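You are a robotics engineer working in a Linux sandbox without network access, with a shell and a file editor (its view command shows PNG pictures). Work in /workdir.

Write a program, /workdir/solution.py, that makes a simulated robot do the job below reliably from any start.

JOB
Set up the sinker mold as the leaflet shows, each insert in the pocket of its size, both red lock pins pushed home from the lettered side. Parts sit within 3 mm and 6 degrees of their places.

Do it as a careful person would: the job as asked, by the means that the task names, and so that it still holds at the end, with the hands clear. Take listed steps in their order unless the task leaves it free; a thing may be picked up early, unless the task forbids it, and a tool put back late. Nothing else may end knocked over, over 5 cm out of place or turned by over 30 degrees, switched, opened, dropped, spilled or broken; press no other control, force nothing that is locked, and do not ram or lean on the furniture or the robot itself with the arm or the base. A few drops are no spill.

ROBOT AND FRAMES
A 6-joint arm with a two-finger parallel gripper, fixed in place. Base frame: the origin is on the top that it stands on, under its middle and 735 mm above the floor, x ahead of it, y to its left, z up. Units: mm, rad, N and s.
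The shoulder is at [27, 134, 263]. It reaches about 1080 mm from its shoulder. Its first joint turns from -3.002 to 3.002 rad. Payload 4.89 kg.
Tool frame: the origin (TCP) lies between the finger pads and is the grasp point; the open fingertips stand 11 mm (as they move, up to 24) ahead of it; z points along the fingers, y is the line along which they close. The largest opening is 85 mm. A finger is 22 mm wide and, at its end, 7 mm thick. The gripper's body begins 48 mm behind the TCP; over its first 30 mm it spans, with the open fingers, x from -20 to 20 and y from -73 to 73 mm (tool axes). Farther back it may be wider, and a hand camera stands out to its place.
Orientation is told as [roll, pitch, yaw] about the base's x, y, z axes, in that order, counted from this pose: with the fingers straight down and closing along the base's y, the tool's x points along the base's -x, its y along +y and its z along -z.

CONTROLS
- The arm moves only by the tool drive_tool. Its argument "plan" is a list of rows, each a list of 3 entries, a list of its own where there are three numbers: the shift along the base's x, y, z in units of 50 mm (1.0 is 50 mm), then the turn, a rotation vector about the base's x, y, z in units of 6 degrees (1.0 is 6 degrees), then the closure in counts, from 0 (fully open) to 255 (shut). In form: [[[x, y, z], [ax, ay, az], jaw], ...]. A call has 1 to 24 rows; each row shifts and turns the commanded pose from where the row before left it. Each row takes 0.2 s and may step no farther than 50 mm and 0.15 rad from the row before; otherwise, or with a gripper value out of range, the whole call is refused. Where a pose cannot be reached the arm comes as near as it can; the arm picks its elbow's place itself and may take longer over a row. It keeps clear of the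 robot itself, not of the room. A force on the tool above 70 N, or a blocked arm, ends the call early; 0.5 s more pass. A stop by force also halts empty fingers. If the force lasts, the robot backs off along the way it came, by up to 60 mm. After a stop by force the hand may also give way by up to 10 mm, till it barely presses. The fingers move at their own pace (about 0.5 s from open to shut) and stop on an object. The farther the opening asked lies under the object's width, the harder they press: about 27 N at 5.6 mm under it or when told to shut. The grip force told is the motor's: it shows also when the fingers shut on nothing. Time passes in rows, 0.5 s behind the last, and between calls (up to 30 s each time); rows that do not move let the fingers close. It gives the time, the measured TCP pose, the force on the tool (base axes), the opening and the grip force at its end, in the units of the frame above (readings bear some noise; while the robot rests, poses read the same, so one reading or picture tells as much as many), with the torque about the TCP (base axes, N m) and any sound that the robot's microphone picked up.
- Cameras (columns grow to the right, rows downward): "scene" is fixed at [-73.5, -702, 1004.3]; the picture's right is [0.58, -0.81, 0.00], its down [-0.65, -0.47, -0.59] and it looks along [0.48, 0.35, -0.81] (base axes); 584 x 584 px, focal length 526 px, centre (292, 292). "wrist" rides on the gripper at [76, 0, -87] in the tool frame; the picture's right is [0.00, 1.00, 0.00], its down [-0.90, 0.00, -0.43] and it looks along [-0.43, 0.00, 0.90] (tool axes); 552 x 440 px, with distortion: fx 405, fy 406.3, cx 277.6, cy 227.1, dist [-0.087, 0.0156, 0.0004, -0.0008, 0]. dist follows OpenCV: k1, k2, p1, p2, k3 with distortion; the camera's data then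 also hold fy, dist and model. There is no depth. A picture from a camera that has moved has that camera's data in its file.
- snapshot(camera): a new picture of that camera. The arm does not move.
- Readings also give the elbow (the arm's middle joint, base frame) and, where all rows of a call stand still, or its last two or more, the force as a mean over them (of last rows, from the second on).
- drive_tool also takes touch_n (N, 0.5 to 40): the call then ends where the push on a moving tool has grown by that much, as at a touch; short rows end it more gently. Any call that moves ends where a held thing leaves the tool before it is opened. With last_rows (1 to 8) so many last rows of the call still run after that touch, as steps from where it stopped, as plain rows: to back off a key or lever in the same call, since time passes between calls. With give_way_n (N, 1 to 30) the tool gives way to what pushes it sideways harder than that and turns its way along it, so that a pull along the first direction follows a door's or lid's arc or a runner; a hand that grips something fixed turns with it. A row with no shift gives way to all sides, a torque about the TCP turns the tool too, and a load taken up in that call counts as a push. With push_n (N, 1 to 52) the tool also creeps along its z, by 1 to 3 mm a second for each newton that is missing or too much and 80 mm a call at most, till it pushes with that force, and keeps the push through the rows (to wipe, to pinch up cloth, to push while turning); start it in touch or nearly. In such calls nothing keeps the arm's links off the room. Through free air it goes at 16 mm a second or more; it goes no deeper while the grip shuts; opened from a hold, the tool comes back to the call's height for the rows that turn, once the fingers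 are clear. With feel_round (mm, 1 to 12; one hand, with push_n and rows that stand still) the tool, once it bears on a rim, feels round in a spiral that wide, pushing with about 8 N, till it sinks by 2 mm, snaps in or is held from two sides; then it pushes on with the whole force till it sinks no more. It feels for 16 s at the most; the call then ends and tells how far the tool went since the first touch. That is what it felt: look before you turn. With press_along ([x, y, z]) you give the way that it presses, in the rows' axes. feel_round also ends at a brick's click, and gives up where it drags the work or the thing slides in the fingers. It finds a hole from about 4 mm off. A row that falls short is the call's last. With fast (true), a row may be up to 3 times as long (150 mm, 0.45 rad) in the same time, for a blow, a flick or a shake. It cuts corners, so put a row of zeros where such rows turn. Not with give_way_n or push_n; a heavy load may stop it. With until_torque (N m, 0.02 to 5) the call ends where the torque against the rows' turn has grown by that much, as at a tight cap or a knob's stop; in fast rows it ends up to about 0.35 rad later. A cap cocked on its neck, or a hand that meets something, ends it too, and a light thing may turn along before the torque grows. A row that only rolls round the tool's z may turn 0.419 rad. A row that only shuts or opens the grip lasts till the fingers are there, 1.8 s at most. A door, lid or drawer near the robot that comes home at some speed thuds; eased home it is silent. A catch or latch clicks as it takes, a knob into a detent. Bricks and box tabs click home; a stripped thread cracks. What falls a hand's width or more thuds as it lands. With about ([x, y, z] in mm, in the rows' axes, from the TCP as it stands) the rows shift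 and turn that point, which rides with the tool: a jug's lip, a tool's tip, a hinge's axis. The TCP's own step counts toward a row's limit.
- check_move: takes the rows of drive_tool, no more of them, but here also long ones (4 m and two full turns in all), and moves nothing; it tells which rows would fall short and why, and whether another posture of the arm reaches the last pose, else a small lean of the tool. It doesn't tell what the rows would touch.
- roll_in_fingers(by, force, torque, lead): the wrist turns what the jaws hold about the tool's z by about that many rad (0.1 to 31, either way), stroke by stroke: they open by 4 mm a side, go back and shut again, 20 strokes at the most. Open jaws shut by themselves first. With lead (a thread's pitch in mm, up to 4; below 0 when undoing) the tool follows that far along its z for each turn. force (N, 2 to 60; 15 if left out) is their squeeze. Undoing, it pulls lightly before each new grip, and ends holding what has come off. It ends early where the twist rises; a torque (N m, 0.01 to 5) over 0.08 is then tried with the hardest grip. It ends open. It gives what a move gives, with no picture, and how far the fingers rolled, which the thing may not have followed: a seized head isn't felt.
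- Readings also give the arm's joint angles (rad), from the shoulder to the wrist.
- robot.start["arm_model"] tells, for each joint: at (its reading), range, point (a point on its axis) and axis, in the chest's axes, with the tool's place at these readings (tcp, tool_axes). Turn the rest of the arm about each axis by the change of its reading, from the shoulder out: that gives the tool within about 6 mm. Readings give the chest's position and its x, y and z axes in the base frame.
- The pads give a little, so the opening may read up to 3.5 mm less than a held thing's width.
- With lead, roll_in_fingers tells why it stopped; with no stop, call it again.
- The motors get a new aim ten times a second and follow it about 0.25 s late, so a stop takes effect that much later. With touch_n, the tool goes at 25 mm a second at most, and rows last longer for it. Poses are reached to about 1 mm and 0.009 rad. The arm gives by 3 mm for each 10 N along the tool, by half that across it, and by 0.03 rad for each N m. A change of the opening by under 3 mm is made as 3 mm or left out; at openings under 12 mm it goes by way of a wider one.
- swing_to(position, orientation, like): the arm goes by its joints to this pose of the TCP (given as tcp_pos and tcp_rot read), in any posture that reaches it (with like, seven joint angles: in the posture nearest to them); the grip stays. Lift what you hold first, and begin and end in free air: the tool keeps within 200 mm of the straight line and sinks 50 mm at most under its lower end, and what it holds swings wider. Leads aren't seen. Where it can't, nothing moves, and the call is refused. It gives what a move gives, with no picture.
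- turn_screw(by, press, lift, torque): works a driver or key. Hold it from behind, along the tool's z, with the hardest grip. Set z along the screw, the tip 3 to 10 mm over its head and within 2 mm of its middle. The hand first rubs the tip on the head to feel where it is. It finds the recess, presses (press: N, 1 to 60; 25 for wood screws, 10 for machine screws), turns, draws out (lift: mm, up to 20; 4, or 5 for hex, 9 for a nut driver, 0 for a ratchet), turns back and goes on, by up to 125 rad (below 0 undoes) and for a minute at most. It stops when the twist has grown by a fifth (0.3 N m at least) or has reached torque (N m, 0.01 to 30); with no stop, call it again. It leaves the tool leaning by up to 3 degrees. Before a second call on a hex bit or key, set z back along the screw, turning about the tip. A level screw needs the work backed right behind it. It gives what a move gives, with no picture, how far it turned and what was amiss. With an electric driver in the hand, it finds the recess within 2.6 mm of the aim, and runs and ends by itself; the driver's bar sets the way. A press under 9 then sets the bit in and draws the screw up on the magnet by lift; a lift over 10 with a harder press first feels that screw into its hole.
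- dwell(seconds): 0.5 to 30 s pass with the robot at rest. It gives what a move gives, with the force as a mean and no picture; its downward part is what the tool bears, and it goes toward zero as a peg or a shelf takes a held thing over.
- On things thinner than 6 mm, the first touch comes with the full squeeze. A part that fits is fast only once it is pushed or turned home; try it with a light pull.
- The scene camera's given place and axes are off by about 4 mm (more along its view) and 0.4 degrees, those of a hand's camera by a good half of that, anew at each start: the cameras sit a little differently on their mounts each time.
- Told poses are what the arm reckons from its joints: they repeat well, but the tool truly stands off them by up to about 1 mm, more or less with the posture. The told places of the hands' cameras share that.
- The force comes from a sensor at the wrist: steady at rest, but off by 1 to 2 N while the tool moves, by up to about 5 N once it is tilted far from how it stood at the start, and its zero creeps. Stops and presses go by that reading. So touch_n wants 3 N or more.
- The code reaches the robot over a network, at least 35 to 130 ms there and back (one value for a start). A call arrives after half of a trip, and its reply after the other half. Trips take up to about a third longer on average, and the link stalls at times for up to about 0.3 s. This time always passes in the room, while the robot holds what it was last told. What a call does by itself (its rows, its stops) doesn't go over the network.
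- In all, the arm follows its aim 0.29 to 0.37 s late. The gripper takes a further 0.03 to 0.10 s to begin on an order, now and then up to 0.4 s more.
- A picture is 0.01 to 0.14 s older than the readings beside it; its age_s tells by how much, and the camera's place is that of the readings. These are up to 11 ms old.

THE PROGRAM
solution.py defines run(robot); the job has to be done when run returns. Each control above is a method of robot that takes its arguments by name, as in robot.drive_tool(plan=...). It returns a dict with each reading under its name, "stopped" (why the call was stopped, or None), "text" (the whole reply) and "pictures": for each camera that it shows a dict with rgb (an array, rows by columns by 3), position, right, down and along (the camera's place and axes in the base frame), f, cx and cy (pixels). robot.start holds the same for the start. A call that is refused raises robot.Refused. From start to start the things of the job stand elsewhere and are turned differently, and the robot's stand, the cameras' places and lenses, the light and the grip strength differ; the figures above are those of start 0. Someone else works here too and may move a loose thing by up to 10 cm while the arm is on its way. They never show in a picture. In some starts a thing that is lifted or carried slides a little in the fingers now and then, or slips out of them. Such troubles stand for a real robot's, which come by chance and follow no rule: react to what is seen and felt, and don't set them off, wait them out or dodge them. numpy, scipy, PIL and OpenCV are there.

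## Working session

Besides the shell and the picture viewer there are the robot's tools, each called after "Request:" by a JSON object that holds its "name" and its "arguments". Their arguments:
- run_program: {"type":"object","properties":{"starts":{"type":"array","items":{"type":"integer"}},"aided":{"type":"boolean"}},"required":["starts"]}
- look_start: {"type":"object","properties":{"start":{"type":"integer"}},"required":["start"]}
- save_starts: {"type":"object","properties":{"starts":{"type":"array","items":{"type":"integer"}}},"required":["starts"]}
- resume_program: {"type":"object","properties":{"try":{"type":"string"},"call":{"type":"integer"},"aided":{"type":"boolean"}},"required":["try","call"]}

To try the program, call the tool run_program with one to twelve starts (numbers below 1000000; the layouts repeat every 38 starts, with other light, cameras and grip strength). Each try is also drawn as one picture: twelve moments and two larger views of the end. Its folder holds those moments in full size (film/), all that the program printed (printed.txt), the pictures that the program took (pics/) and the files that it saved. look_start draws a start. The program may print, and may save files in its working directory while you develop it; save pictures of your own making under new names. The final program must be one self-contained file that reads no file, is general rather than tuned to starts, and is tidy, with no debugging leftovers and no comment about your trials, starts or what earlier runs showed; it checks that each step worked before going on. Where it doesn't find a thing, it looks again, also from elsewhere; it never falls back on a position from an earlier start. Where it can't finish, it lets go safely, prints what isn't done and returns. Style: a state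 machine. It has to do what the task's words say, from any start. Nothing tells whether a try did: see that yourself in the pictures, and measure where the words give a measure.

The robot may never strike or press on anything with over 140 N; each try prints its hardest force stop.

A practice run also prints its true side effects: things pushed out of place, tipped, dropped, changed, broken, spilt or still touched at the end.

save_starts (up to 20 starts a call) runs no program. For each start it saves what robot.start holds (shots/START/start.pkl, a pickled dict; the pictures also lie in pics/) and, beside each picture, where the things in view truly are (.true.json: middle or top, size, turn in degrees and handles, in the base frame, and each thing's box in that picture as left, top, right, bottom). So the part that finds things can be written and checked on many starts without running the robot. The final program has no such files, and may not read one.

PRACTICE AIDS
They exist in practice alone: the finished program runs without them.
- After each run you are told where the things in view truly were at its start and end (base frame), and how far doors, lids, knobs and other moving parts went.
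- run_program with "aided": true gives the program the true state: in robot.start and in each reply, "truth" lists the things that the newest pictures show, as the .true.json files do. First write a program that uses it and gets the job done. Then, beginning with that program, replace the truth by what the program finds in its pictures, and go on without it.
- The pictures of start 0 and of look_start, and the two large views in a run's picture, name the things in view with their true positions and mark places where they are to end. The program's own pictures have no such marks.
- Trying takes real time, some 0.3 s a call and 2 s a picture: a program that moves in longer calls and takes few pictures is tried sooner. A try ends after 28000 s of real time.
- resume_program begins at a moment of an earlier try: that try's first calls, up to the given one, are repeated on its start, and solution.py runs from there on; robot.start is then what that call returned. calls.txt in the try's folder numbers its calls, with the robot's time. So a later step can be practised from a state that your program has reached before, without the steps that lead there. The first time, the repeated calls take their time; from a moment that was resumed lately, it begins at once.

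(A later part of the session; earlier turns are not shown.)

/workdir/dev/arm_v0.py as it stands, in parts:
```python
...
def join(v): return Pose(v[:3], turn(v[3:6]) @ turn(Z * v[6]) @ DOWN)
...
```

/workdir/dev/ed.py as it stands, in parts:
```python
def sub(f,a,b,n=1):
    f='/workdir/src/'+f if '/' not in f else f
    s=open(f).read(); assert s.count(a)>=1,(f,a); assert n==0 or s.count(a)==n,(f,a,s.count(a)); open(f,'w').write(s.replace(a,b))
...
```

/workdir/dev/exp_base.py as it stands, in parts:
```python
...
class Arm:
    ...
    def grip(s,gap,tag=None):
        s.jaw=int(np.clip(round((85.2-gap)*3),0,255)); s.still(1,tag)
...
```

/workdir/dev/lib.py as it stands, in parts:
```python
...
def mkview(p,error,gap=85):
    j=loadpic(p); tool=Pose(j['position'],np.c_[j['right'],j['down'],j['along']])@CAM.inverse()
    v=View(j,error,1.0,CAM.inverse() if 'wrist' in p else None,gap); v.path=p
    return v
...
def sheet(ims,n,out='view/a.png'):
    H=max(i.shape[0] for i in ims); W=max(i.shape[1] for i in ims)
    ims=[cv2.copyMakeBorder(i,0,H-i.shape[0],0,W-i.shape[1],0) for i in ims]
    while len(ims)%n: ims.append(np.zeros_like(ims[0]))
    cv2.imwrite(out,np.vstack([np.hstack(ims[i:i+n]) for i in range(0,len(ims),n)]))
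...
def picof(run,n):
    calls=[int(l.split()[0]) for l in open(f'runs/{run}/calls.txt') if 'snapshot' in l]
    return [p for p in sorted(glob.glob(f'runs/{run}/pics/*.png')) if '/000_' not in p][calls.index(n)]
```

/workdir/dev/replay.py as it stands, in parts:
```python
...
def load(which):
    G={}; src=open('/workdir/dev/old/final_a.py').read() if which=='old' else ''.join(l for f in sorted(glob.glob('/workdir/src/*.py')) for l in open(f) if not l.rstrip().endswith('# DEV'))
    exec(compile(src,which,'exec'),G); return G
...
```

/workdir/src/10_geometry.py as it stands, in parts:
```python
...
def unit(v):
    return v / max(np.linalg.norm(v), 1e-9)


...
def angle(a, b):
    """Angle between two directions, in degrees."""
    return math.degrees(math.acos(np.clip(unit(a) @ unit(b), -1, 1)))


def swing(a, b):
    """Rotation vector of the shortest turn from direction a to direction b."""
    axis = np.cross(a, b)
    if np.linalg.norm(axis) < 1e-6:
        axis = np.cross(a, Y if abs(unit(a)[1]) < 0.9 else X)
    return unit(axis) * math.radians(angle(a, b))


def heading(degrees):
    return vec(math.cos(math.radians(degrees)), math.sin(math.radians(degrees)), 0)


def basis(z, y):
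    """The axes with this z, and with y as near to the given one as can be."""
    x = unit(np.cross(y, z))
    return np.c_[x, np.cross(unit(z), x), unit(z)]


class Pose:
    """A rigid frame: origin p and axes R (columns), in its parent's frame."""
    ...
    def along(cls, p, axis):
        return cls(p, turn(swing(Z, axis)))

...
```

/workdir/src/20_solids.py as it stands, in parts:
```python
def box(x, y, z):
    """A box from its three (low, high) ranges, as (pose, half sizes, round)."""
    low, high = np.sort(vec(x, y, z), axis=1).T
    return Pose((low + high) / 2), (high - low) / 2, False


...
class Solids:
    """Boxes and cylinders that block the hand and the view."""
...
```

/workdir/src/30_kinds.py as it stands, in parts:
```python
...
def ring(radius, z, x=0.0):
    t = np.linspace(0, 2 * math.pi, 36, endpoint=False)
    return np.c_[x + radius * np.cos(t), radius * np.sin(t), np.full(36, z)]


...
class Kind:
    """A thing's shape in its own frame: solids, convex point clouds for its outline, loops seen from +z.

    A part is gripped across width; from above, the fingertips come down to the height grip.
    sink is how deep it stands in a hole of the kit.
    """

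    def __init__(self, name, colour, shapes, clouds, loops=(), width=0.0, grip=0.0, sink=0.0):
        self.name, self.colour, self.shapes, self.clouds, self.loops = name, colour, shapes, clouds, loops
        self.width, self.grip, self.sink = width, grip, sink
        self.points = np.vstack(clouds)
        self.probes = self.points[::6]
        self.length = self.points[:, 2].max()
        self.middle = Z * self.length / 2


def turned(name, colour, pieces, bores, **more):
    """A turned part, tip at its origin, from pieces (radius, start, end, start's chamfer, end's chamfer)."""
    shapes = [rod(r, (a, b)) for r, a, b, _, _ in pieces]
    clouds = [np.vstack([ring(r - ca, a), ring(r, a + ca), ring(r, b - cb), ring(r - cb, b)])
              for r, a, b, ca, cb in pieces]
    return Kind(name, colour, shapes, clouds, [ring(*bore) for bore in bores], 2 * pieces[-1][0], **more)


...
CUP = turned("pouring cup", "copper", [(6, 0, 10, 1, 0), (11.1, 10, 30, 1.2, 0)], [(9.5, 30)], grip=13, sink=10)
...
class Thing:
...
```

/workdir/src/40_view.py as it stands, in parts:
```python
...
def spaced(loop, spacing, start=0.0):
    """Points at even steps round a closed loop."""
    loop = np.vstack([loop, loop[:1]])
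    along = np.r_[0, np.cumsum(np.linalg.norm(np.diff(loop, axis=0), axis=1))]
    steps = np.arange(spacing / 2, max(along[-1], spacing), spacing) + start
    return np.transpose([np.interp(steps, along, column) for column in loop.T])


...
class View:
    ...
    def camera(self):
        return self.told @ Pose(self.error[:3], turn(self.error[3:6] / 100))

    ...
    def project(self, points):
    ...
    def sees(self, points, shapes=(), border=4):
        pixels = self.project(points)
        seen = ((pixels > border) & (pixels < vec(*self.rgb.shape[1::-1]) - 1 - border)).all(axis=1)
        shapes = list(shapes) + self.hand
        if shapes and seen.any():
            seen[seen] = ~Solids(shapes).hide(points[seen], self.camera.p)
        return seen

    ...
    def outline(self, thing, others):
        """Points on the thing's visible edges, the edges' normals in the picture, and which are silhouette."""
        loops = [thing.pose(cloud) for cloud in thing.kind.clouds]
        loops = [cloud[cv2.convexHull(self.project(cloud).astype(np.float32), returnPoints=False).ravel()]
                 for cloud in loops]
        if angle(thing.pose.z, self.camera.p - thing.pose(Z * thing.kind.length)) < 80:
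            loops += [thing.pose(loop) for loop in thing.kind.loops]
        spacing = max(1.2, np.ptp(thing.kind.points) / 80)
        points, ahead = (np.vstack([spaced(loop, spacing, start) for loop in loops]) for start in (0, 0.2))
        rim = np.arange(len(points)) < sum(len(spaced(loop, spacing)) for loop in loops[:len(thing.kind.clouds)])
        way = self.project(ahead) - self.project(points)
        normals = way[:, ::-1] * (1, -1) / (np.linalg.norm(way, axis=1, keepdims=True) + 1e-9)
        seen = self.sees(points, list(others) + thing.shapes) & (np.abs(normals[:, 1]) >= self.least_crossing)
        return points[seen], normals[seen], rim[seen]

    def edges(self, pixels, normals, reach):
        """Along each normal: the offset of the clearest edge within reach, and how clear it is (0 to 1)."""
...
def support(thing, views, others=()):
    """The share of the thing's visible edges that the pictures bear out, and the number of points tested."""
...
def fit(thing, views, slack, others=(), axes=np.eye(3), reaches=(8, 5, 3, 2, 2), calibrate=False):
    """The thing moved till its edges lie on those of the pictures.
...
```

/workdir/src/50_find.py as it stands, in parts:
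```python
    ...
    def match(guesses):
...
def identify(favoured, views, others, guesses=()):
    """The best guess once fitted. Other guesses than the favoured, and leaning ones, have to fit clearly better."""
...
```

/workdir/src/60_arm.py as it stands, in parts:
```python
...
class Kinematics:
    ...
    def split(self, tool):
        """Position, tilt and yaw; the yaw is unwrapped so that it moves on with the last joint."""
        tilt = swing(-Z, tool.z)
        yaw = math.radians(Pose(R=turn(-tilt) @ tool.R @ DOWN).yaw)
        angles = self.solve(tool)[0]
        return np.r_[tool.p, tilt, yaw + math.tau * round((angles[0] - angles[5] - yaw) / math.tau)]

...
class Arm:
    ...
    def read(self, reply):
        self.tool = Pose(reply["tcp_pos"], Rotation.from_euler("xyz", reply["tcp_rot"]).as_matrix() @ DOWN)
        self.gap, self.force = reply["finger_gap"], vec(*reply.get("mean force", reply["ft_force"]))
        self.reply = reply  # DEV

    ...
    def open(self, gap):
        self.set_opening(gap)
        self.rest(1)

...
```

```bash
cd /workdir && cat > dev/t48.py <<'E'
import sys,re; sys.path.insert(0,'dev')
from lib import *
def err_of(run):
    for l in open(f'runs/{run}/log.txt'):
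        if ' block ' in l and l.count('[')>=3:
            e=np.array(re.findall(r'\[([^\]]*)\]',l)[-1].split(),float)
            if len(e)==7: last=e
    return last
def snaps(run): return [int(l.split()[0]) for l in open(f'runs/{run}/calls.txt') if 'snapshot' in l]
def cups(run):
    out=[]; S=snaps(run); e=err_of(run)
    for l in open(f'runs/{run}/log.txt'):
        m=re.match(r'(\d+)#(\d+) +recognise pouring cup \[([^\]]*)\] tilt (\d+) yaw (\S+) (\S+)',l)
        if m:
            n=max(s for s in S if s<=int(m[2])); out.append((run,n,np.array(m[3].split(),float),int(m[4]),float(m[6]),e))
    return out
def zoom(v,p,sc=6,half=42):
    c=v.project(p[None])[0]; M=np.array([[sc,0,(half-c[0])*sc],[0,sc,(half-c[1])*sc]])
    im=cv2.imread(v.path); im=(255*(im/255.)**.7).astype(np.uint8); return cv2.warpAffine(im,M,(2*half*sc,2*half*sc),flags=cv2.INTER_CUBIC),M
if __name__=='__main__':
    ims=[]
    for run in ('025_start88','026_start80','032_start1016'):
        for r,n,p,tilt,sc,e in cups(run):
            if tilt>5 and sc>.5:
                v=mkview(picof(r,n),e); ims.append(zoom(v,p,5,40)[0]); print(r,n,p,tilt,np.linalg.norm(v.camera.p-p))
    sheet(ims[:12],4)
E
python dev/t48.py
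```

```text
025_start88 293 [ 149.  -484.5   11.1] 90 222.53100781086366
025_start88 295 [ 148.8 -484.6   11. ] 90 156.13195551993758
025_start88 309 [ 135.6 -554.9   11.1] 90 223.08452949486679
025_start88 311 [ 135.6 -554.9   11.1] 90 184.96879772218747
025_start88 322 [ 323.2 -422.6   23.3] 90 222.4527749758568
025_start88 324 [ 323.  -422.4   23.1] 90 149.49712361064852
026_start80 274 [ 194.8 -184.7   23.1] 90 256.93951738562146
026_start80 276 [ 194.9 -184.7   23.1] 90 179.38892723564035
026_start80 290 [ 287.  -346.4   23.1] 90 217.66011752546385
026_start80 292 [ 286.9 -346.4   23. ] 91 144.81349653695216Traceback (most recent call last):
  File "/workdir/dev/t48.py", line 23, in <module>
    for r,n,p,tilt,sc,e in cups(run):
                           ~~~~^^^^^
  File "/workdir/dev/t48.py", line 11, in cups
    out=[]; S=snaps(run); e=err_of(run)
                            ~~~~~~^^^^^
  File "/workdir/dev/t48.py", line 8, in err_of
    return last
           ^^^^
UnboundLocalError: cannot access local variable 'last' where it is not associated with a value
```

View /workdir/view/a.png

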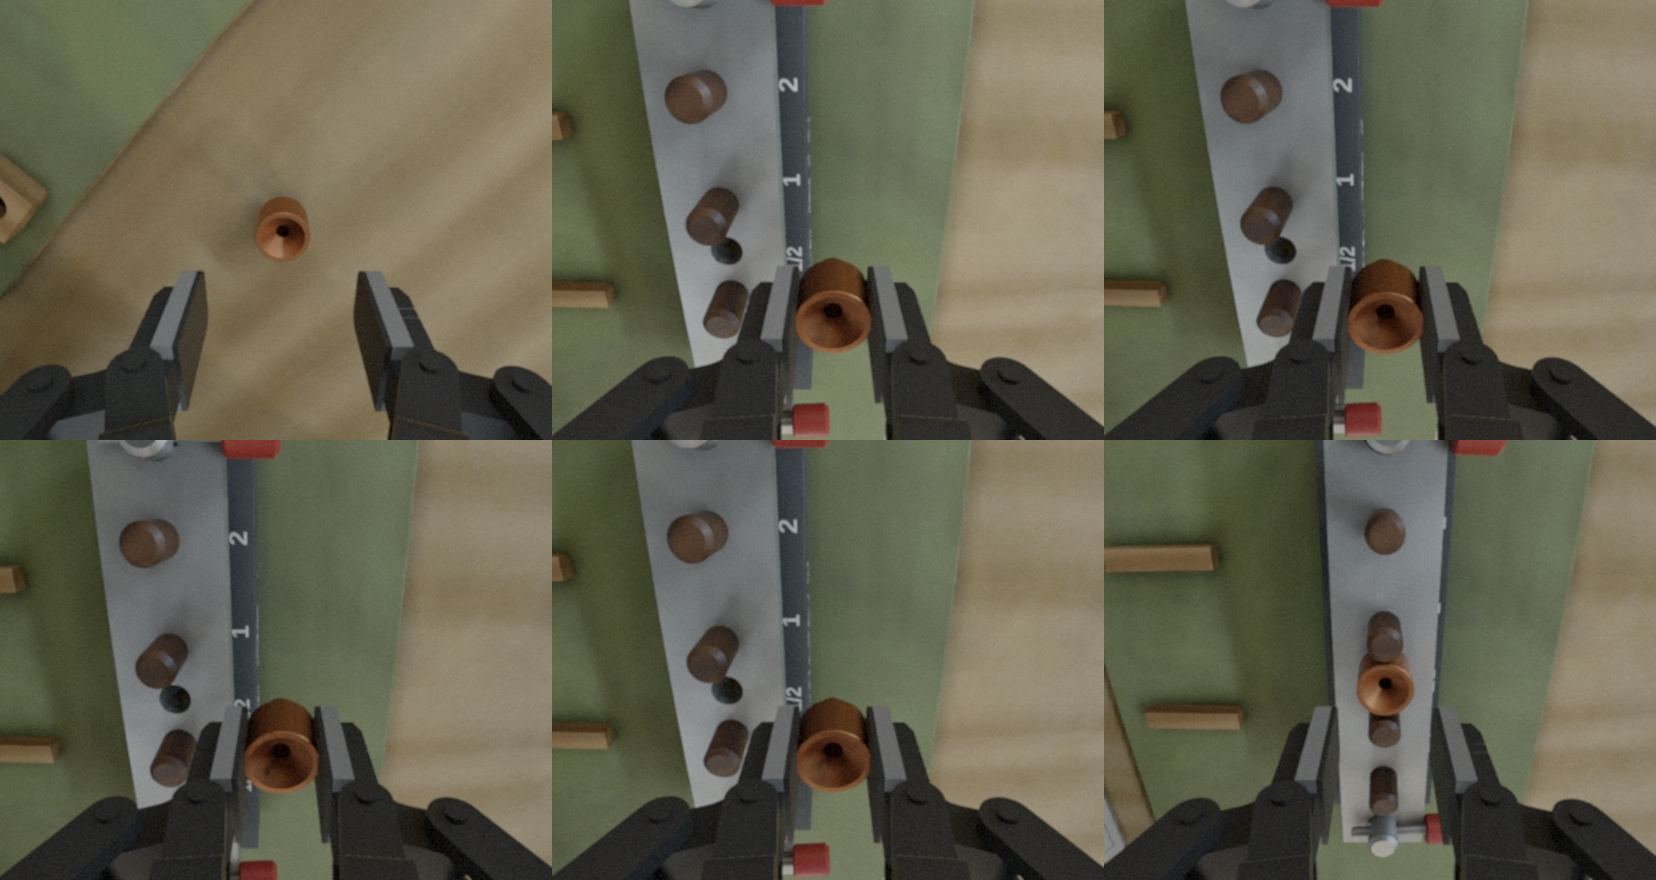

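```bash
cd /workdir && grep " block " runs/032_start1016/log.txt runs/032_start2040/log.txt runs/025_start88/log.txt -A1 | head -14 | cut -c1-220
```

```text
runs/032_start1016/log.txt:39#21   block mold block [ 442.7 -345.4   26.9] tilt 0 yaw -0.0 0.86 
runs/032_start1016/log.txt:49#27   block mold block [ 444.6 -346.9   26.9] tilt 0 yaw 0.1 1.00  (0.90 1833) [-2.65  0.96  1.48 -0.08  0.33  0.12  0.  ]
runs/032_start1016/log.txt-49#27   board board [ 443.9 -312.2    5.7] tilt 0 yaw 0.0 1.00  (0.61 823)
--
runs/032_start1016/log.txt:73#35 mold mold block 0.83 323 [-0.38  0.   -0.01] 0.01
runs/032_start1016/log.txt:73#35 mold mold block 0.83 323 [-0.37  0.   -0.01] 0.01
runs/032_start1016/log.txt-73#35 -- enter
--
runs/032_start1016/log.txt:105#53 mold mold block 0.83 323 [-0.02  0.02 -0.1 ] 0.02
runs/032_start1016/log.txt:105#53 mold mold block 0.83 323 [-0.03  0.03 -0.1 ] 0.02
runs/032_start1016/log.txt-105#53 -- enter
--
runs/032_start1016/log.txt:129#67 mold mold block 0.80 259 [ 0.2  -0.04  0.09] 0.03
runs/032_start1016/log.txt:129#67 mold mold block 0.80 259 [ 0.21 -0.03  0.08] 0.02
```

```bash
cd /workdir && sed -i "s/if ' block ' in l and l.count('\[')>=3:/if ' block mold' in l and l.count('[')>=2:/" dev/t48.py && python dev/t48.py
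```

```text
025_start88 293 [ 149.  -484.5   11.1] 90 222.53100781086366
025_start88 295 [ 148.8 -484.6   11. ] 90 156.13195551993758
025_start88 309 [ 135.6 -554.9   11.1] 90 223.08452949486679
025_start88 311 [ 135.6 -554.9   11.1] 90 184.96879772218747
025_start88 322 [ 323.2 -422.6   23.3] 90 222.4527749758568
025_start88 324 [ 323.  -422.4   23.1] 90 149.49712361064852
026_start80 274 [ 194.8 -184.7   23.1] 90 256.93951738562146
026_start80 276 [ 194.9 -184.7   23.1] 90 179.38892723564035
026_start80 290 [ 287.  -346.4   23.1] 90 217.66011752546385
026_start80 292 [ 286.9 -346.4   23. ] 91 144.81349653695216
032_start1016 190 [ 447.5 -129.6   15. ] 180 221.11657166032964
032_start1016 192 [ 447.4 -129.8   15. ] 180 190.25090078011138
032_start1016 206 [ 320.  -271.3   23. ] 90 220.98048580970988
032_start1016 208 [ 320.  -271.1   22.2] 90 150.0178142838194
```

View /workdir/view/a.png

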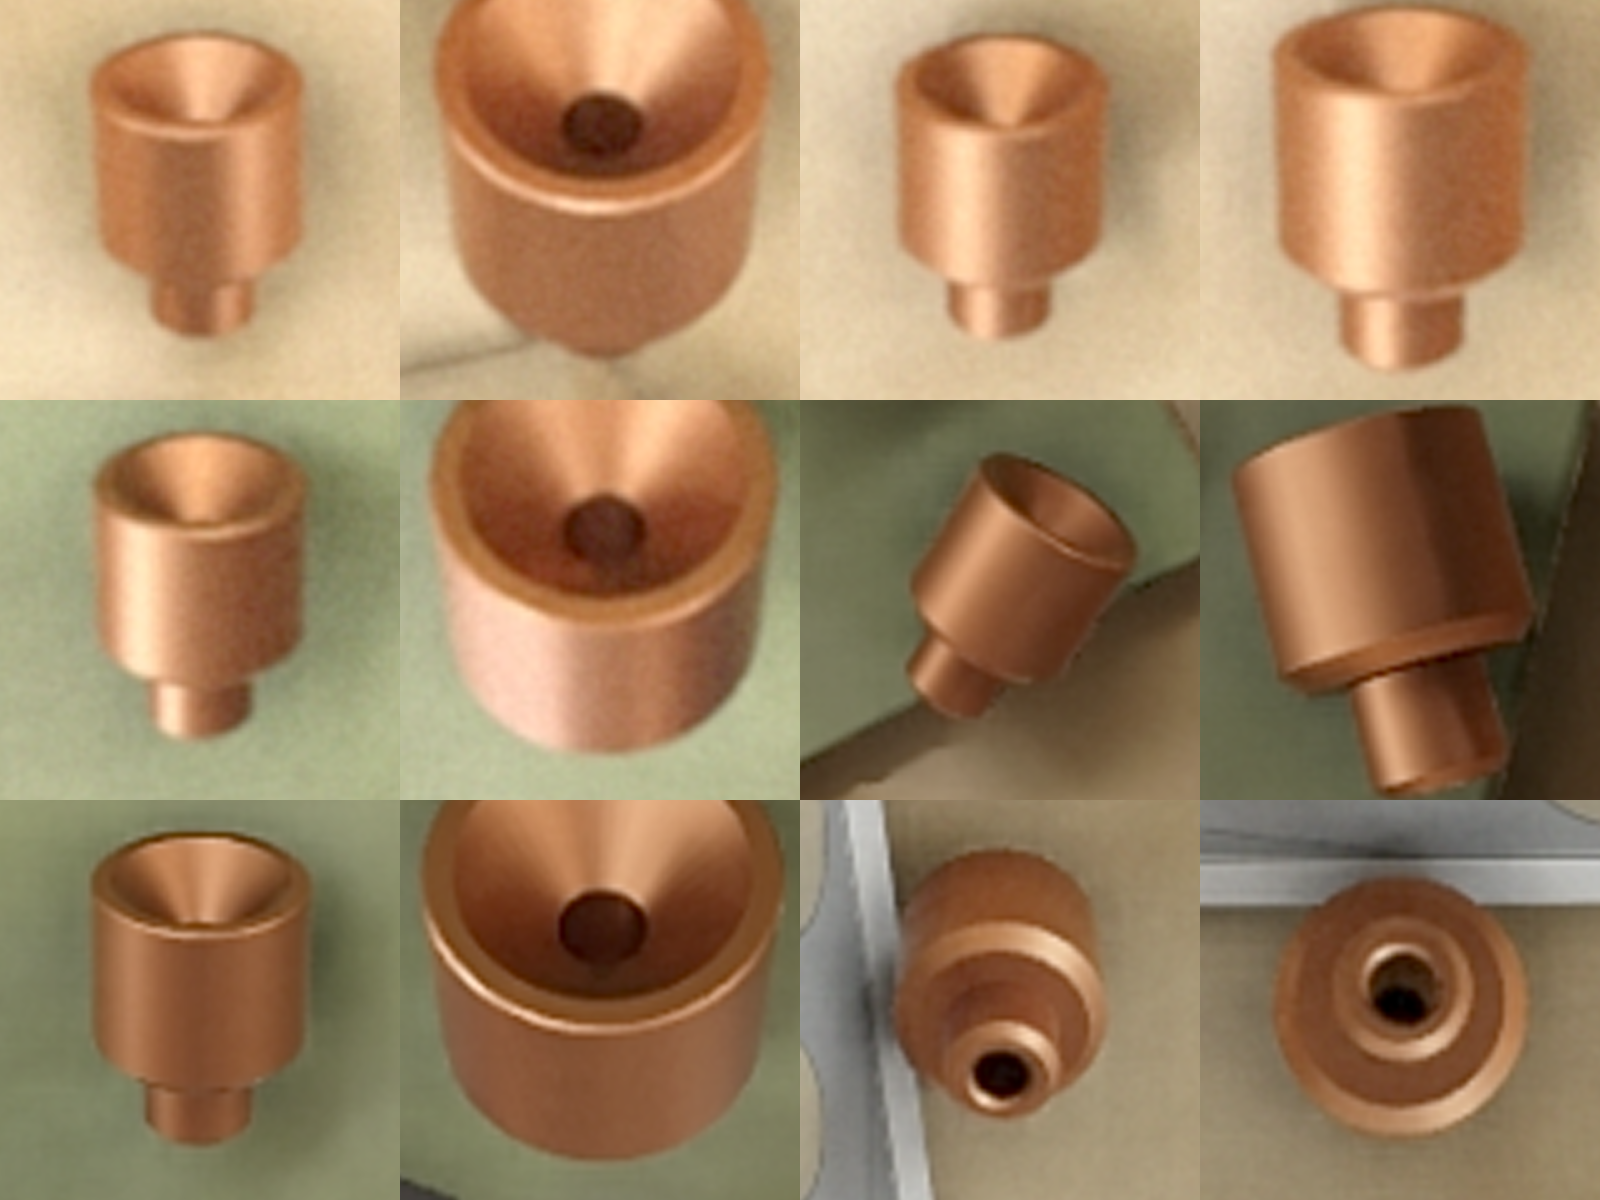

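```bash
cd /workdir && cat dev/devhead.py && cat > dev/t49.py <<'E'
import sys,re; sys.path.insert(0,'dev')
from t48 import *
import lib,pickle
def cupkind(P):
    rb,cb,cbz,ct,rs,cs,zs,rf=P
    k=turned("pouring cup","copper",[(rs,0,zs,cs,0),(rb,zs,30,cb,ct)],[(rf,30)],grip=13,sink=10)
    k.clouds[1]=np.vstack([ring(rb-cb,zs),ring(rb,zs+cbz),ring(rb,30-ct),ring(rb-ct,30)])
    return k
if not os.path.exists('dev/cups.pkl'):
    D=[]
    for run in sorted(os.path.basename(d) for d in glob.glob('runs/02[56]_*')+glob.glob('runs/032*')):
        try: C=cups(run)
        except Exception as ex: print(run,ex); continue
        for r,n,p,tilt,sc,e in C:
            if sc<.55 or (tilt<5 and sum(d[0]==r for d in D)>=1): continue
            v=mkview(picof(r,n),e); lv=p[2]-(11.1 if 40<tilt<140 else 15)
            G=Solids([box((-2000,2000),(-2000,2000),(-50,max(round(lv),0)))])
            cand=[Thing(CUP,Pose.along(p-a*15,a)) for a in ([heading(x) for x in range(0,360,15)] if 40<tilt<140 else [Z] if tilt<40 else [-Z])]
            t=identify(cand,[v],[]); print(r,n,tilt,round(t.score,2),t.middle-p,flush=True)
            if t.score>.5: D.append((r,n,e,t.pose.p,t.pose.R))
    pickle.dump(D,open('dev/cups.pkl','wb'))
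D=pickle.load(open('dev/cups.pkl','rb')); V=[(mkview(picof(r,n),e),Pose(p,R)) for r,n,e,p,R in D]
def score(P):
    k=cupkind(P); S=[]
    for v,pose in V:
        t=fit(Thing(k,pose),[v],(3,3,.1,.3,.3,10),reaches=(3,2,2)); S.append(support(t,[v])[0])
    return np.mean(S)
if __name__=='__main__':
    P=np.array([11.1,1.2,1.2,0,6,1,10,9.5]); best=score(P); print(best)
    P=np.array([11.1,2,2,0.4,6,1,10,9.2]); best=score(P); print(best)
    for st in (.4,.2,.1):
        for i in range(8):
            for sg in (1,-1):
                while True:
                    Q=P.copy(); Q[i]+=sg*st*(0.5 if i in(0,4) else 1)
                    if Q[i]<0: break
                    s=score(Q)
                    if s>best+2e-4: best,P=s,Q
                    else: break
        print(st,P,best,flush=True)
E
OMP_NUM_THREADS=1 timeout 560 python dev/t49.py
```

```text
# ---- DEV logging
import traceback, time
np.set_printoptions(precision=2, suppress=True, linewidth=200)
_D = dict(clock=0, truth=[], n=0, tool=None)
_NAME = {"1/4 oz insert": "quarter", "1/2 oz insert": "half", "1 oz insert": "one ounce", "2 oz insert": "two ounce", "leaflet": "leaflet", "board": "board"}
def dev(*a):
    def f(x):
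        if isinstance(x, (float, np.floating)): return f"{x:.2f}"
        if isinstance(x, tuple): return "(" + " ".join(f(y) for y in x) + ")"
        return str(x)
    if _D.get("file"): print(f"{_D['clock']:.0f}#{_D['n']}", *map(f, a), file=_D["file"], flush=True)
    else: print(f"{_D['clock']:.0f}#{_D['n']}", *map(f, a))
def dev_trace(): dev("BLOCKED", " < ".join(f"{f.name}:{f.lineno}" for f in traceback.extract_tb(__import__("sys").exc_info()[2])[::-1]), __import__("sys").exc_info()[1])
def _truth(thing):
    ts = [t for t in _D["truth"] if _NAME.get(thing.kind.name, thing.kind.name) in t["name"]]
    if not ts: return ""
    t = min(ts, key=lambda t: np.linalg.norm(thing.middle - t["centre"]))
    return f"T{(thing.middle - t['centre']).round(1)} t{t['tilt']}"
def dev_seen(tag, things, *more):
    for t in things:
        if t: dev(" ", tag, t.kind.name, t.middle.round(1), f"tilt {t.tilt:.0f} yaw {t.pose.yaw:.1f}", float(t.score), _truth(t), *more)
def dev_load(best, share, held, view, first):
    if best: dev("  load", share, first, view.tool.R.T @ (best.pose.p - held.p), np.degrees(view.tool.R.T @ swing(held.z, best.pose.z)), _truth(best))
def dev_look(job): job.look()
class _Spy:
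    def __init__(s, robot): s.r = robot; s.start = robot.start; s.Refused = robot.Refused
    def drive_tool(s, **k):
        _D["n"] += 1; r = s.r.drive_tool(**k); _D["clock"] = r["clock"]
        if r["clock"] > 900: raise SystemExit("too long")
        if r["stopped"] and "as much as was asked" not in r["stopped"]: dev("STOP", r["stopped"][:200])
        if "heard" in r["text"] or "sound" in r["text"]: dev("SOUND", [l for l in r["text"].split("\n") if "heard" in l or "sound" in l])
        return r
    def snapshot(s, **k):
        _D["n"] += 1; r = s.r.snapshot(**k); _D["truth"] = r.get("truth", [])
        return r
_run = run
def run(robot):
    _D["file"] = open("log.txt", "w"); _run(_Spy(robot)); dev("end; cpu", time.process_time())
025_start111 274 0 0.89 [ 0.04 -0.05 -0.  ]
025_start82 318 0 0.9 [ 0.04 -0.01 -0.  ]
025_start82 341 90 0.64 [-0.12  0.09 -0.  ]
025_start88 293 90 0.73 [-0.   -0.16 -0.  ]
025_start88 295 90 0.83 [-0.49 -0.69  0.01]
025_start88 309 90 0.7 [-0.05 -0.08 -0.  ]
025_start88 311 90 0.73 [ 0.05 -0.04 -0.  ]
025_start88 322 90 0.67 [-0.13 -0.07 -0.  ]
025_start88 324 90 0.85 [-1.01  0.35 -0.  ]
025_start93 275 0 0.83 [-0.   -0.01 -0.  ]
026_start80 259 0 0.84 [-0.02  0.05  0.  ]
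026_start80 274 90 0.64 [0.11 0.12 0.  ]
026_start80 276 90 0.55 [ 0.61  0.42 -0.  ]
026_start80 290 90 0.74 [ 0.31  0.09 -0.  ]
026_start80 292 91 0.89 [-0.76 -0.55  0.01]
032_start1016 190 180 0.71 [-0.16  0.1   0.  ]
032_start1016 192 180 0.75 [-0.07 -0.44  0.  ]
032_start1016 206 90 0.76 [-0.25 -0.2  -0.  ]
032_start1016 208 90 0.83 [-0.46 -0.23  0.01]
032_start2040 230 0 0.82 [-0.01 -0.07 -0.  ]
0.7689883353198292
0.726367905290884
0.4 [11.5  2.4  2.   0.   6.   1.  10.   9.6] 0.7989498732177737
0.2 [11.5  2.6  2.   0.2  6.   1.2 10.   9.4] 0.8114871084393318
0.1 [11.5  2.5  2.   0.2  6.   1.2 10.   9.4] 0.8120220651087673
```

```bash
cd /workdir && grep -h " held " runs/025*/log.txt runs/032*/log.txt | awk '{printf "%.0f\n",$3*2}' | sort -n | uniq -c | awk '{printf "%s:%s ", $2/2,$1}'; echo; cat > dev/t50.py <<'E'
import sys,re; sys.path.insert(0,'dev')
from t48 import *
from t49 import cupkind
H=[]
for run in sorted(os.path.basename(d) for d in glob.glob('runs/02[456]_*')+glob.glob('runs/032*')):
    try: e=err_of(run)
    except Exception: continue
    S=snaps(run); cup=False; g=None; first=False
    for l in open(f'runs/{run}/log.txt'):
        if ' target ' in l: cup='cup' in l
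        if not cup: continue
        if ' grip ' in l: g=[np.array(x.split(),float) for x in re.findall(r'\[([^\]]*)\]',l)]
        if ' held ' in l: first=True; d=np.array(re.findall(r'\[([^\]]*)\]',l)[0].split(),float)
        m=re.match(r'\d+#(\d+) +load ',l)
        if m and first and abs(g[1][2])>.999 and abs(g[3][2]-37)<1.5:
            first=False; H.append((run,max(s for s in S if s<=int(m[1])),e,g[3]+d,l.strip()[-75:]))
K=[CUP,cupkind([11.5,2.5,2,.2,6,1.2,10,9.4]),cupkind([11.5,2.2,2.2,0,6,1.2,10,9.4]),cupkind([11.5,2,2,0,6,1,10,9.5])]
for run,n,e,p,l in H:
    v=mkview(picof(run,n),e,22.); out=[]
    for k in K:
        held=v.tool@Pose(p,basis(-Z,Y))
        t=fit(Thing(k,held),[v],(1,.4,1,.3,3,.3),[],axes=v.tool.R)
        d=v.tool.R.T@(t.pose.p-held.p); a=np.degrees(v.tool.R.T@swing(held.z,t.pose.z))[1]
        out.append(f'{support(t,[v])[0]:.2f} {d[0]:5.1f} {d[2]:5.1f} {a:5.1f}')
    print(f'{run:14} {n:4}',' | '.join(out),'  ',l[l.find('T['):] if 'T[' in l else '')
E
OMP_NUM_THREADS=1 python dev/t50.py
```

```text
0:23 13.5:9 14:26 15.5:2 16:19 19:1 19.5:2 20:5 22:8 22.5:10 23:9 23.5:6 24:5 27:2 27.5:4 28:4 31:1 31.5:4 32:4 44:8 58:1 Traceback (most recent call last):
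  File "/workdir/dev/t50.py", line 13, in <module>
    if ' held ' in l: first=True; d=np.array(re.findall(r'\[([^\]]*)\]',l)[0].split(),float)
                                             ~~~~~~~~~~~~~~~~~~~~~~~~~~~~~^^^
IndexError: list index out of range
```

```bash
cd /workdir && sed -i "s/if ' held ' in l: first/if re.match(r'\\\\S+ held ',l): first/" dev/t50.py && OMP_NUM_THREADS=1 python dev/t50.py
```

```text
025_start111    289 0.66  -0.8  -1.4  -5.2 | 0.62  -1.3  -1.2  -6.1 | 0.58  -1.2  -1.0  -5.9 | 0.62  -1.2  -1.0  -5.7    T[-0.1 -0.5  0.2] t0
025_start82     369 0.76   0.2  -1.2  -1.2 | 0.62  -0.9  -1.3  -4.8 | 0.59  -0.7  -1.1  -4.3 | 0.63  -0.7  -1.1  -4.2    T[0.3 0.1 0.9] t0
025_start88     339 0.67  -0.1  -1.3  -2.0 | 0.59  -1.0  -1.3  -4.8 | 0.57  -0.8  -1.0  -4.3 | 0.59  -0.7  -1.0  -3.8    T[-0.7 -0.4  0.1] t0
025_start93     291 0.69  -0.0  -0.9  -2.6 | 0.62  -0.8  -0.9  -5.1 | 0.59  -0.6  -0.7  -4.5 | 0.61  -0.6  -0.6  -4.2    T[-0.7  0.5  0.6] t0
026_start80     308 0.81  -0.2  -1.3  -0.7 | 0.60  -1.4  -1.5  -5.2 | 0.58  -1.2  -1.3  -4.8 | 0.58  -1.1  -1.3  -4.2    T[ 0.3 -0.2  1. ] t1
032_start1016   224 0.78  -0.5  -0.9  -0.6 | 0.57  -1.7  -1.2  -5.1 | 0.55  -1.5  -1.0  -4.5 | 0.54  -1.3  -0.9  -3.8    T[-1.2 -0.2  0.8] t1
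032_start2040   235 0.43  -1.2   0.5  -4.3 | 0.58  -1.1  -1.0  -3.7 | 0.53  -1.8  -1.2  -6.6 | 0.59  -1.6  -1.2  -5.9    T[ 1.  -0.   0.5] t0
032_start2040   271 0.46  -1.3   0.4  -3.9 | 0.57  -1.8  -1.5  -6.0 | 0.52  -1.8  -1.4  -6.2 | 0.58  -1.8  -1.5  -6.1    T[1.1 0.2 0.6] t0
032_start2040   307 0.47  -1.3   0.3  -4.1 | 0.57  -1.7  -1.5  -5.7 | 0.49  -1.9  -1.4  -6.5 | 0.57  -1.6  -1.4  -5.3    T[1.1 0.4 0.4] t0
032_start2040   331 0.48  -1.4   0.3  -4.1 | 0.54  -1.9  -1.6  -6.2 | 0.54  -1.4  -1.3  -4.5 | 0.60  -1.5  -1.4  -4.9    T[0.8 0.5 1.4] t0
032_start2040   355 0.65  -1.4  -1.7  -3.4 | 0.57  -2.2  -1.8  -5.9 | 0.52  -2.4  -1.7  -6.7 | 0.58  -2.1  -1.6  -5.6    T[1.5 0.  0.9] t0
032_start2040   379 0.44  -1.3   0.3  -4.6 | 0.54  -2.1  -1.6  -7.7 | 0.52  -2.0  -1.5  -7.2 | 0.56  -1.8  -1.4  -6.3    T[0.5 0.1 0.5] t1
032_start2040   403 0.43  -1.4   0.3  -4.7 | 0.53  -2.0  -1.6  -7.2 | 0.52  -1.9  -1.4  -7.0 | 0.56  -1.8  -1.3  -6.4    T[1.  0.1 0.9] t0
032_start2040   427 0.45  -1.4   0.3  -4.6 | 0.43  -1.9   0.6  -5.3 | 0.57  -1.3  -1.1  -4.4 | 0.58  -1.8  -1.4  -6.2    T[ 0.7 -0.1  0.7] t0
032_start2040   463 0.46  -1.6   0.1  -4.7 | 0.54  -2.3  -1.9  -7.8 | 0.53  -2.3  -1.7  -7.5 | 0.57  -2.1  -1.7  -7.0    T[ 0.8 -0.2  0.1] t1
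```

```bash
cd /workdir && cat > dev/t51.py <<'E'
exec(open('dev/t50.py').read().split('for run,n,e,p,l in H:')[0])
ims=[]
for run,n,e,p,l in [H[i] for i in (0,4,6)]:
    v=mkview(picof(run,n),e,22.); held=v.tool@Pose(p,basis(-Z,Y))
    ims.append(zoom(v,held(CUP.middle+Z*5),5,56)[0])
    for t in (Thing(K[1],held),fit(Thing(K[1],held),[v],(1,.4,1,.3,3,.3),[],axes=v.tool.R)):
        im,M=zoom(v,held(CUP.middle+Z*5),5,56)
        P,nn,_=v.outline(t,[]); uv=v.project(P); o,cl=v.edges(uv,nn,2)
        for u,oo,k in zip(uv,o,cl): cv2.circle(im,tuple(np.round(M@[*u,1]).astype(int)),2,(0,255,0) if k>.7 and abs(oo)<.7 else (0,0,255) if k<.4 else (255,0,255) if abs(oo)>=.7 else (0,255,255),-1)
        for u in v.project(t.pose(ring(3,20))): cv2.circle(im,tuple(np.round(M@[*u,1]).astype(int)),1,(255,255,0),-1)
        ims.append(im)
sheet(ims,3)
E
OMP_NUM_THREADS=1 python dev/t51.py
```

```text
(no output)
```

View /workdir/view/a.png

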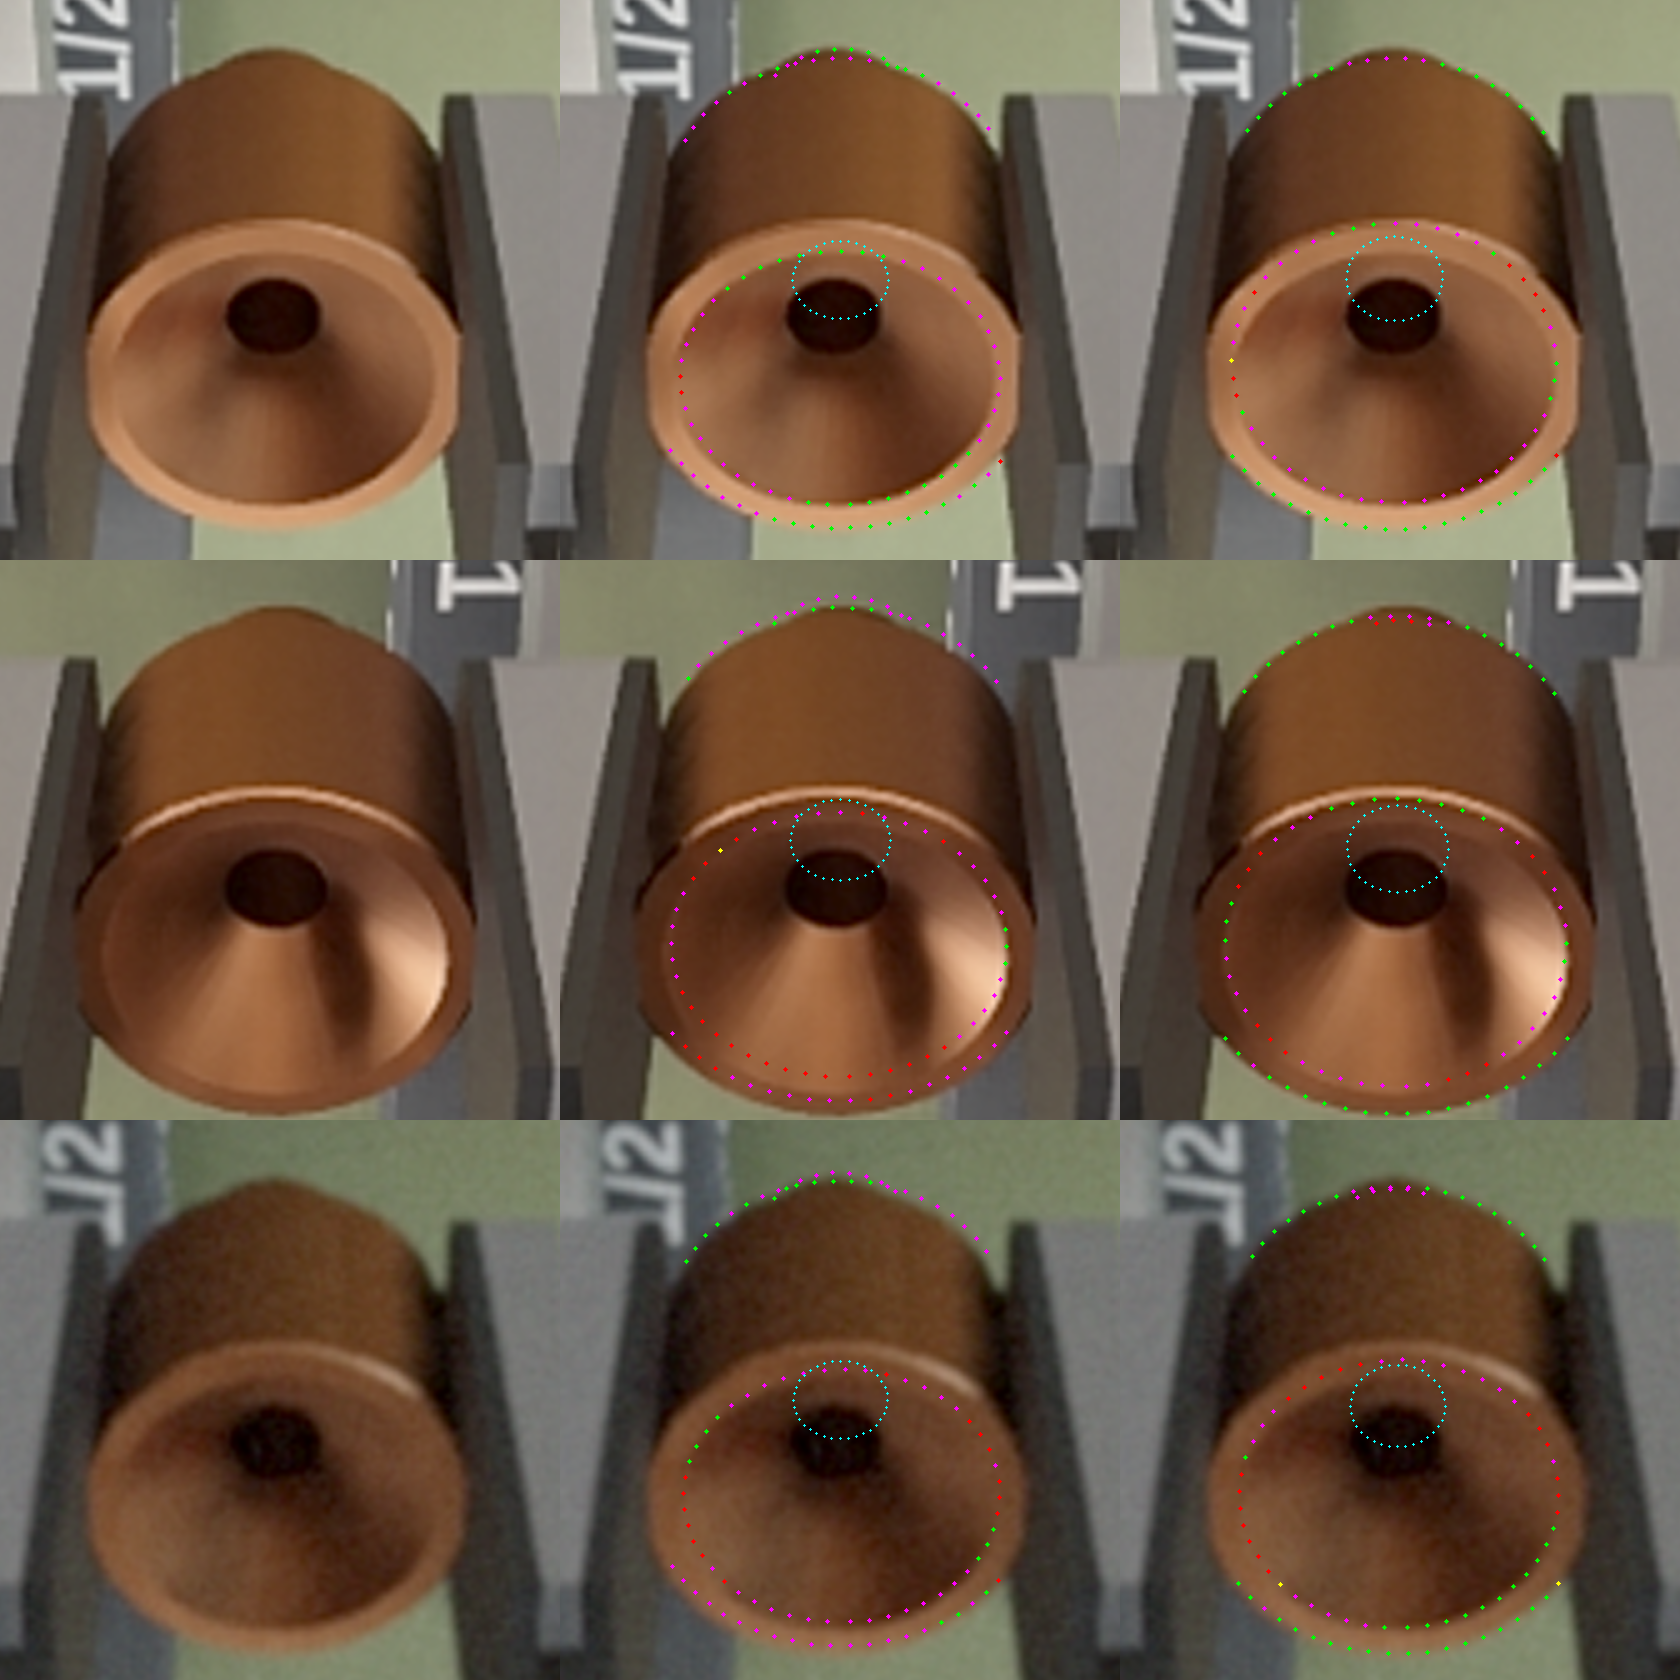

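```bash
cd /workdir && cp -r src dev/old/src031 && cat dev/ed.py && python - <<'E'
import sys; sys.path.insert(0,'dev')
from ed import sub,cut
sub('src/30_kinds.py','''    """A thing's shape in its own frame: solids, convex point clouds for its outline, loops seen from +z.

    A part is gripped across width; from above, the fingertips come down to the height grip.
    sink is how deep it stands in a hole of the kit.
    """

    def __init__(self, name, colour, shapes, clouds, loops=(), width=0.0, grip=0.0, sink=0.0):
        self.name, self.colour, self.shapes, self.clouds, self.loops = name, colour, shapes, clouds, loops
        self.width, self.grip, self.sink = width, grip, sink
''','''    """A thing's shape in its own frame: solids, convex point clouds for its outline, and edges on its faces.

    loops are seen from +z, as far as hollow into the solids; under are those seen from -z.
    A part is gripped across width; from above, the fingertips come down to the height grip.
    sink is how deep it stands in a hole of the kit.
    """

    def __init__(self, name, colour, shapes, clouds, loops=(), width=0.0, grip=0.0, sink=0.0, hollow=0.0, under=()):
        self.name, self.colour, self.shapes, self.clouds, self.loops = name, colour, shapes, clouds, loops
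        self.width, self.grip, self.sink, self.hollow, self.under = width, grip, sink, hollow, under
''')
sub('src/40_view.py','''        loops = [thing.pose(cloud) for cloud in thing.kind.clouds]
        loops = [cloud[cv2.convexHull(self.project(cloud).astype(np.float32), returnPoints=False).ravel()]
                 for cloud in loops]
        if angle(thing.pose.z, self.camera.p - thing.pose(Z * thing.kind.length)) < 80:
            loops += [thing.pose(loop) for loop in thing.kind.loops]
        spacing = max(1.2, np.ptp(thing.kind.points) / 80)
        points, ahead = (np.vstack([spaced(loop, spacing, start) for loop in loops]) for start in (0, 0.2))
        rim = np.arange(len(points)) < sum(len(spaced(loop, spacing)) for loop in loops[:len(thing.kind.clouds)])
        way = self.project(ahead) - self.project(points)
        normals = way[:, ::-1] * (1, -1) / (np.linalg.norm(way, axis=1, keepdims=True) + 1e-9)
        seen = self.sees(points, list(others) + thing.shapes) & (np.abs(normals[:, 1]) >= self.least_crossing)
''','''        kind, pose, eye = thing.kind, thing.pose, self.camera.p
        loops = [cloud[cv2.convexHull(self.project(cloud).astype(np.float32), returnPoints=False).ravel()]
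                 for cloud in map(pose, kind.clouds)]
        loops += map(pose, kind.loops) if angle(pose.z, eye - pose(Z * kind.length)) < 80 else ()
        loops += map(pose, kind.under) if angle(-pose.z, eye - pose.p) < 80 else ()
        spacing = max(1.2, np.ptp(kind.points) / 80)
        points, ahead = (np.vstack([spaced(loop, spacing, start) for loop in loops]) for start in (0, 0.2))
        rim = np.arange(len(points)) < sum(len(spaced(loop, spacing)) for loop in loops[:len(kind.clouds)])
        way = self.project(ahead) - self.project(points)
        normals = way[:, ::-1] * (1, -1) / (np.linalg.norm(way, axis=1, keepdims=True) + 1e-9)
        seen = self.sees(points + np.outer(~rim, unit(eye - thing.middle) * kind.hollow), list(others) + thing.shapes)
        seen &= np.abs(normals[:, 1]) >= self.least_crossing
''')
E
cat > dev/t52.py <<'E'
exec(open('dev/t50.py').read().split('K=[CUP')[0])
from t49 import V
def cupkind(P):
    rb,cb,ct,rs,cs,rr,rt,zt,ru,rc=P
    return turned("pouring cup","copper",[(rs,0,10,cs,0),(rb,10,30,cb,ct)],[(rr,30),(rt,zt)],grip=13,sink=10,hollow=8,under=[ring(ru,0),ring(rb-cb,10)])
HV=[(mkview(picof(run,n),e,22.),p,run,n) for run,n,e,p,l in H[:8]]
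def score(P,show=False):
    k=cupkind(P); S=[]
    for v,pose in V:
        t=fit(Thing(k,pose),[v],(3,3,.1,.3,.3,10),reaches=(3,2,2)); S.append(support(t,[v])[0])
    for v,p,run,n in HV:
        held=v.tool@Pose(p,basis(-Z,Y))
        t=fit(Thing(k,held),[v],(1,.4,1,.3,.5,.3),[],axes=v.tool.R); S.append(support(t,[v])[0])
    if show: print(np.array(S))
    return np.mean(S)
def hand(k):
    for run,n,e,p,l in H:
        v=mkview(picof(run,n),e,22.); out=[]
        for sl in (3,1):
            held=v.tool@Pose(p,basis(-Z,Y))
            t=fit(Thing(k,held),[v],(1,.4,1,.3,sl,.3),[],axes=v.tool.R)
            d=v.tool.R.T@(t.pose.p-held.p); a=np.degrees(v.tool.R.T@swing(held.z,t.pose.z))[1]
            out.append(f'{support(t,[v])[0]:.2f} {d[0]:5.1f} {d[2]:5.1f} {a:5.1f}')
        print(f'{run:14} {n:4}',' | '.join(out))
if __name__=='__main__':
    P=np.array([11.5,2.2,.4,6,1.2,11.2,2.9,23,2.9,0]); best=score(P); print(best)
    for st in (.4,.2,.1):
        for i in range(9):
            for sg in (1,-1):
                while True:
                    Q=P.copy(); Q[i]+=sg*st*(0.5 if i in(0,3) else 1)
                    if Q[i]<0: break
                    s=score(Q)
                    if s>best+2e-4: best,P=s,Q
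                    else: break
        print(st,P,best,flush=True)
    score(P,True); hand(cupkind(P))
E
OMP_NUM_THREADS=1 timeout 570 python dev/t52.py
```

```text
def sub(f,a,b,n=1):
    f='/workdir/src/'+f if '/' not in f else f
    s=open(f).read(); assert s.count(a)>=1,(f,a); assert n==0 or s.count(a)==n,(f,a,s.count(a)); open(f,'w').write(s.replace(a,b))
def cut(f,start,end,new):
    """replace from start up to (not including) end"""
    f='/workdir/src/'+f
    s=open(f).read(); i=s.index(start); j=s.index(end,i) if end else len(s); open(f,'w').write(s[:i]+new+s[j:])
0.7696235800936992
0.4 [11.5  1.8  0.4  6.   1.2 11.6  2.9 23.4  2.9  0. ] 0.7956849652578993
0.2 [11.5  2.2  0.   6.   1.4 11.6  2.9 23.8  2.9  0. ] 0.827050011433598
0.1 [11.5   2.1   0.    6.05  1.4  11.6   2.9  23.8   2.9   0.  ] 0.8300154771795578
[0.93 0.93 0.71 0.75 0.91 0.73 0.75 0.76 0.83 0.87 0.87 0.75 0.69 0.8  0.93 0.72 0.81 0.76 0.83 0.84 0.87 0.92 0.89 0.87 0.89 0.88 0.89 0.88]
025_start111    289 0.89  -0.0   0.4   0.5 | 0.88  -0.1   0.4   0.4
025_start82     369 0.93   0.1  -0.4  -0.4 | 0.93   0.2  -0.4  -0.3
025_start88     339 0.89  -0.2  -0.2  -0.5 | 0.89  -0.1  -0.3  -0.4
025_start93     291 0.87   0.1   0.1  -0.6 | 0.87   0.2   0.1  -0.5
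026_start80     308 0.83  -0.1  -0.3   1.2 | 0.90  -0.4  -0.6  -0.5
032_start1016   224 0.89  -0.7  -0.2  -0.3 | 0.88  -0.7  -0.2  -0.3
032_start2040   235 0.89  -0.5  -0.0  -0.3 | 0.89  -0.5  -0.0  -0.3
032_start2040   271 0.41  -0.2   0.9   1.6 | 0.87  -0.6  -0.2  -0.2
032_start2040   307 0.39  -0.1   1.4   2.1 | 0.80  -0.6   0.3   0.2
032_start2040   331 0.39  -0.0   1.4   2.4 | 0.77  -0.7   0.3   0.2
032_start2040   355 0.84  -1.0  -0.2   0.1 | 0.87  -1.1  -0.5  -0.3
032_start2040   379 0.86  -0.6   0.1  -0.2 | 0.87  -0.5  -0.3  -0.4
032_start2040   403 0.47  -0.4   1.1   1.0 | 0.83  -0.6  -0.0  -0.4
032_start2040   427 0.39  -0.1   1.3   1.7 | 0.84  -0.5   0.2   0.0
032_start2040   463 0.42  -0.4   1.1   1.6 | 0.85  -0.8  -0.1  -0.2
```

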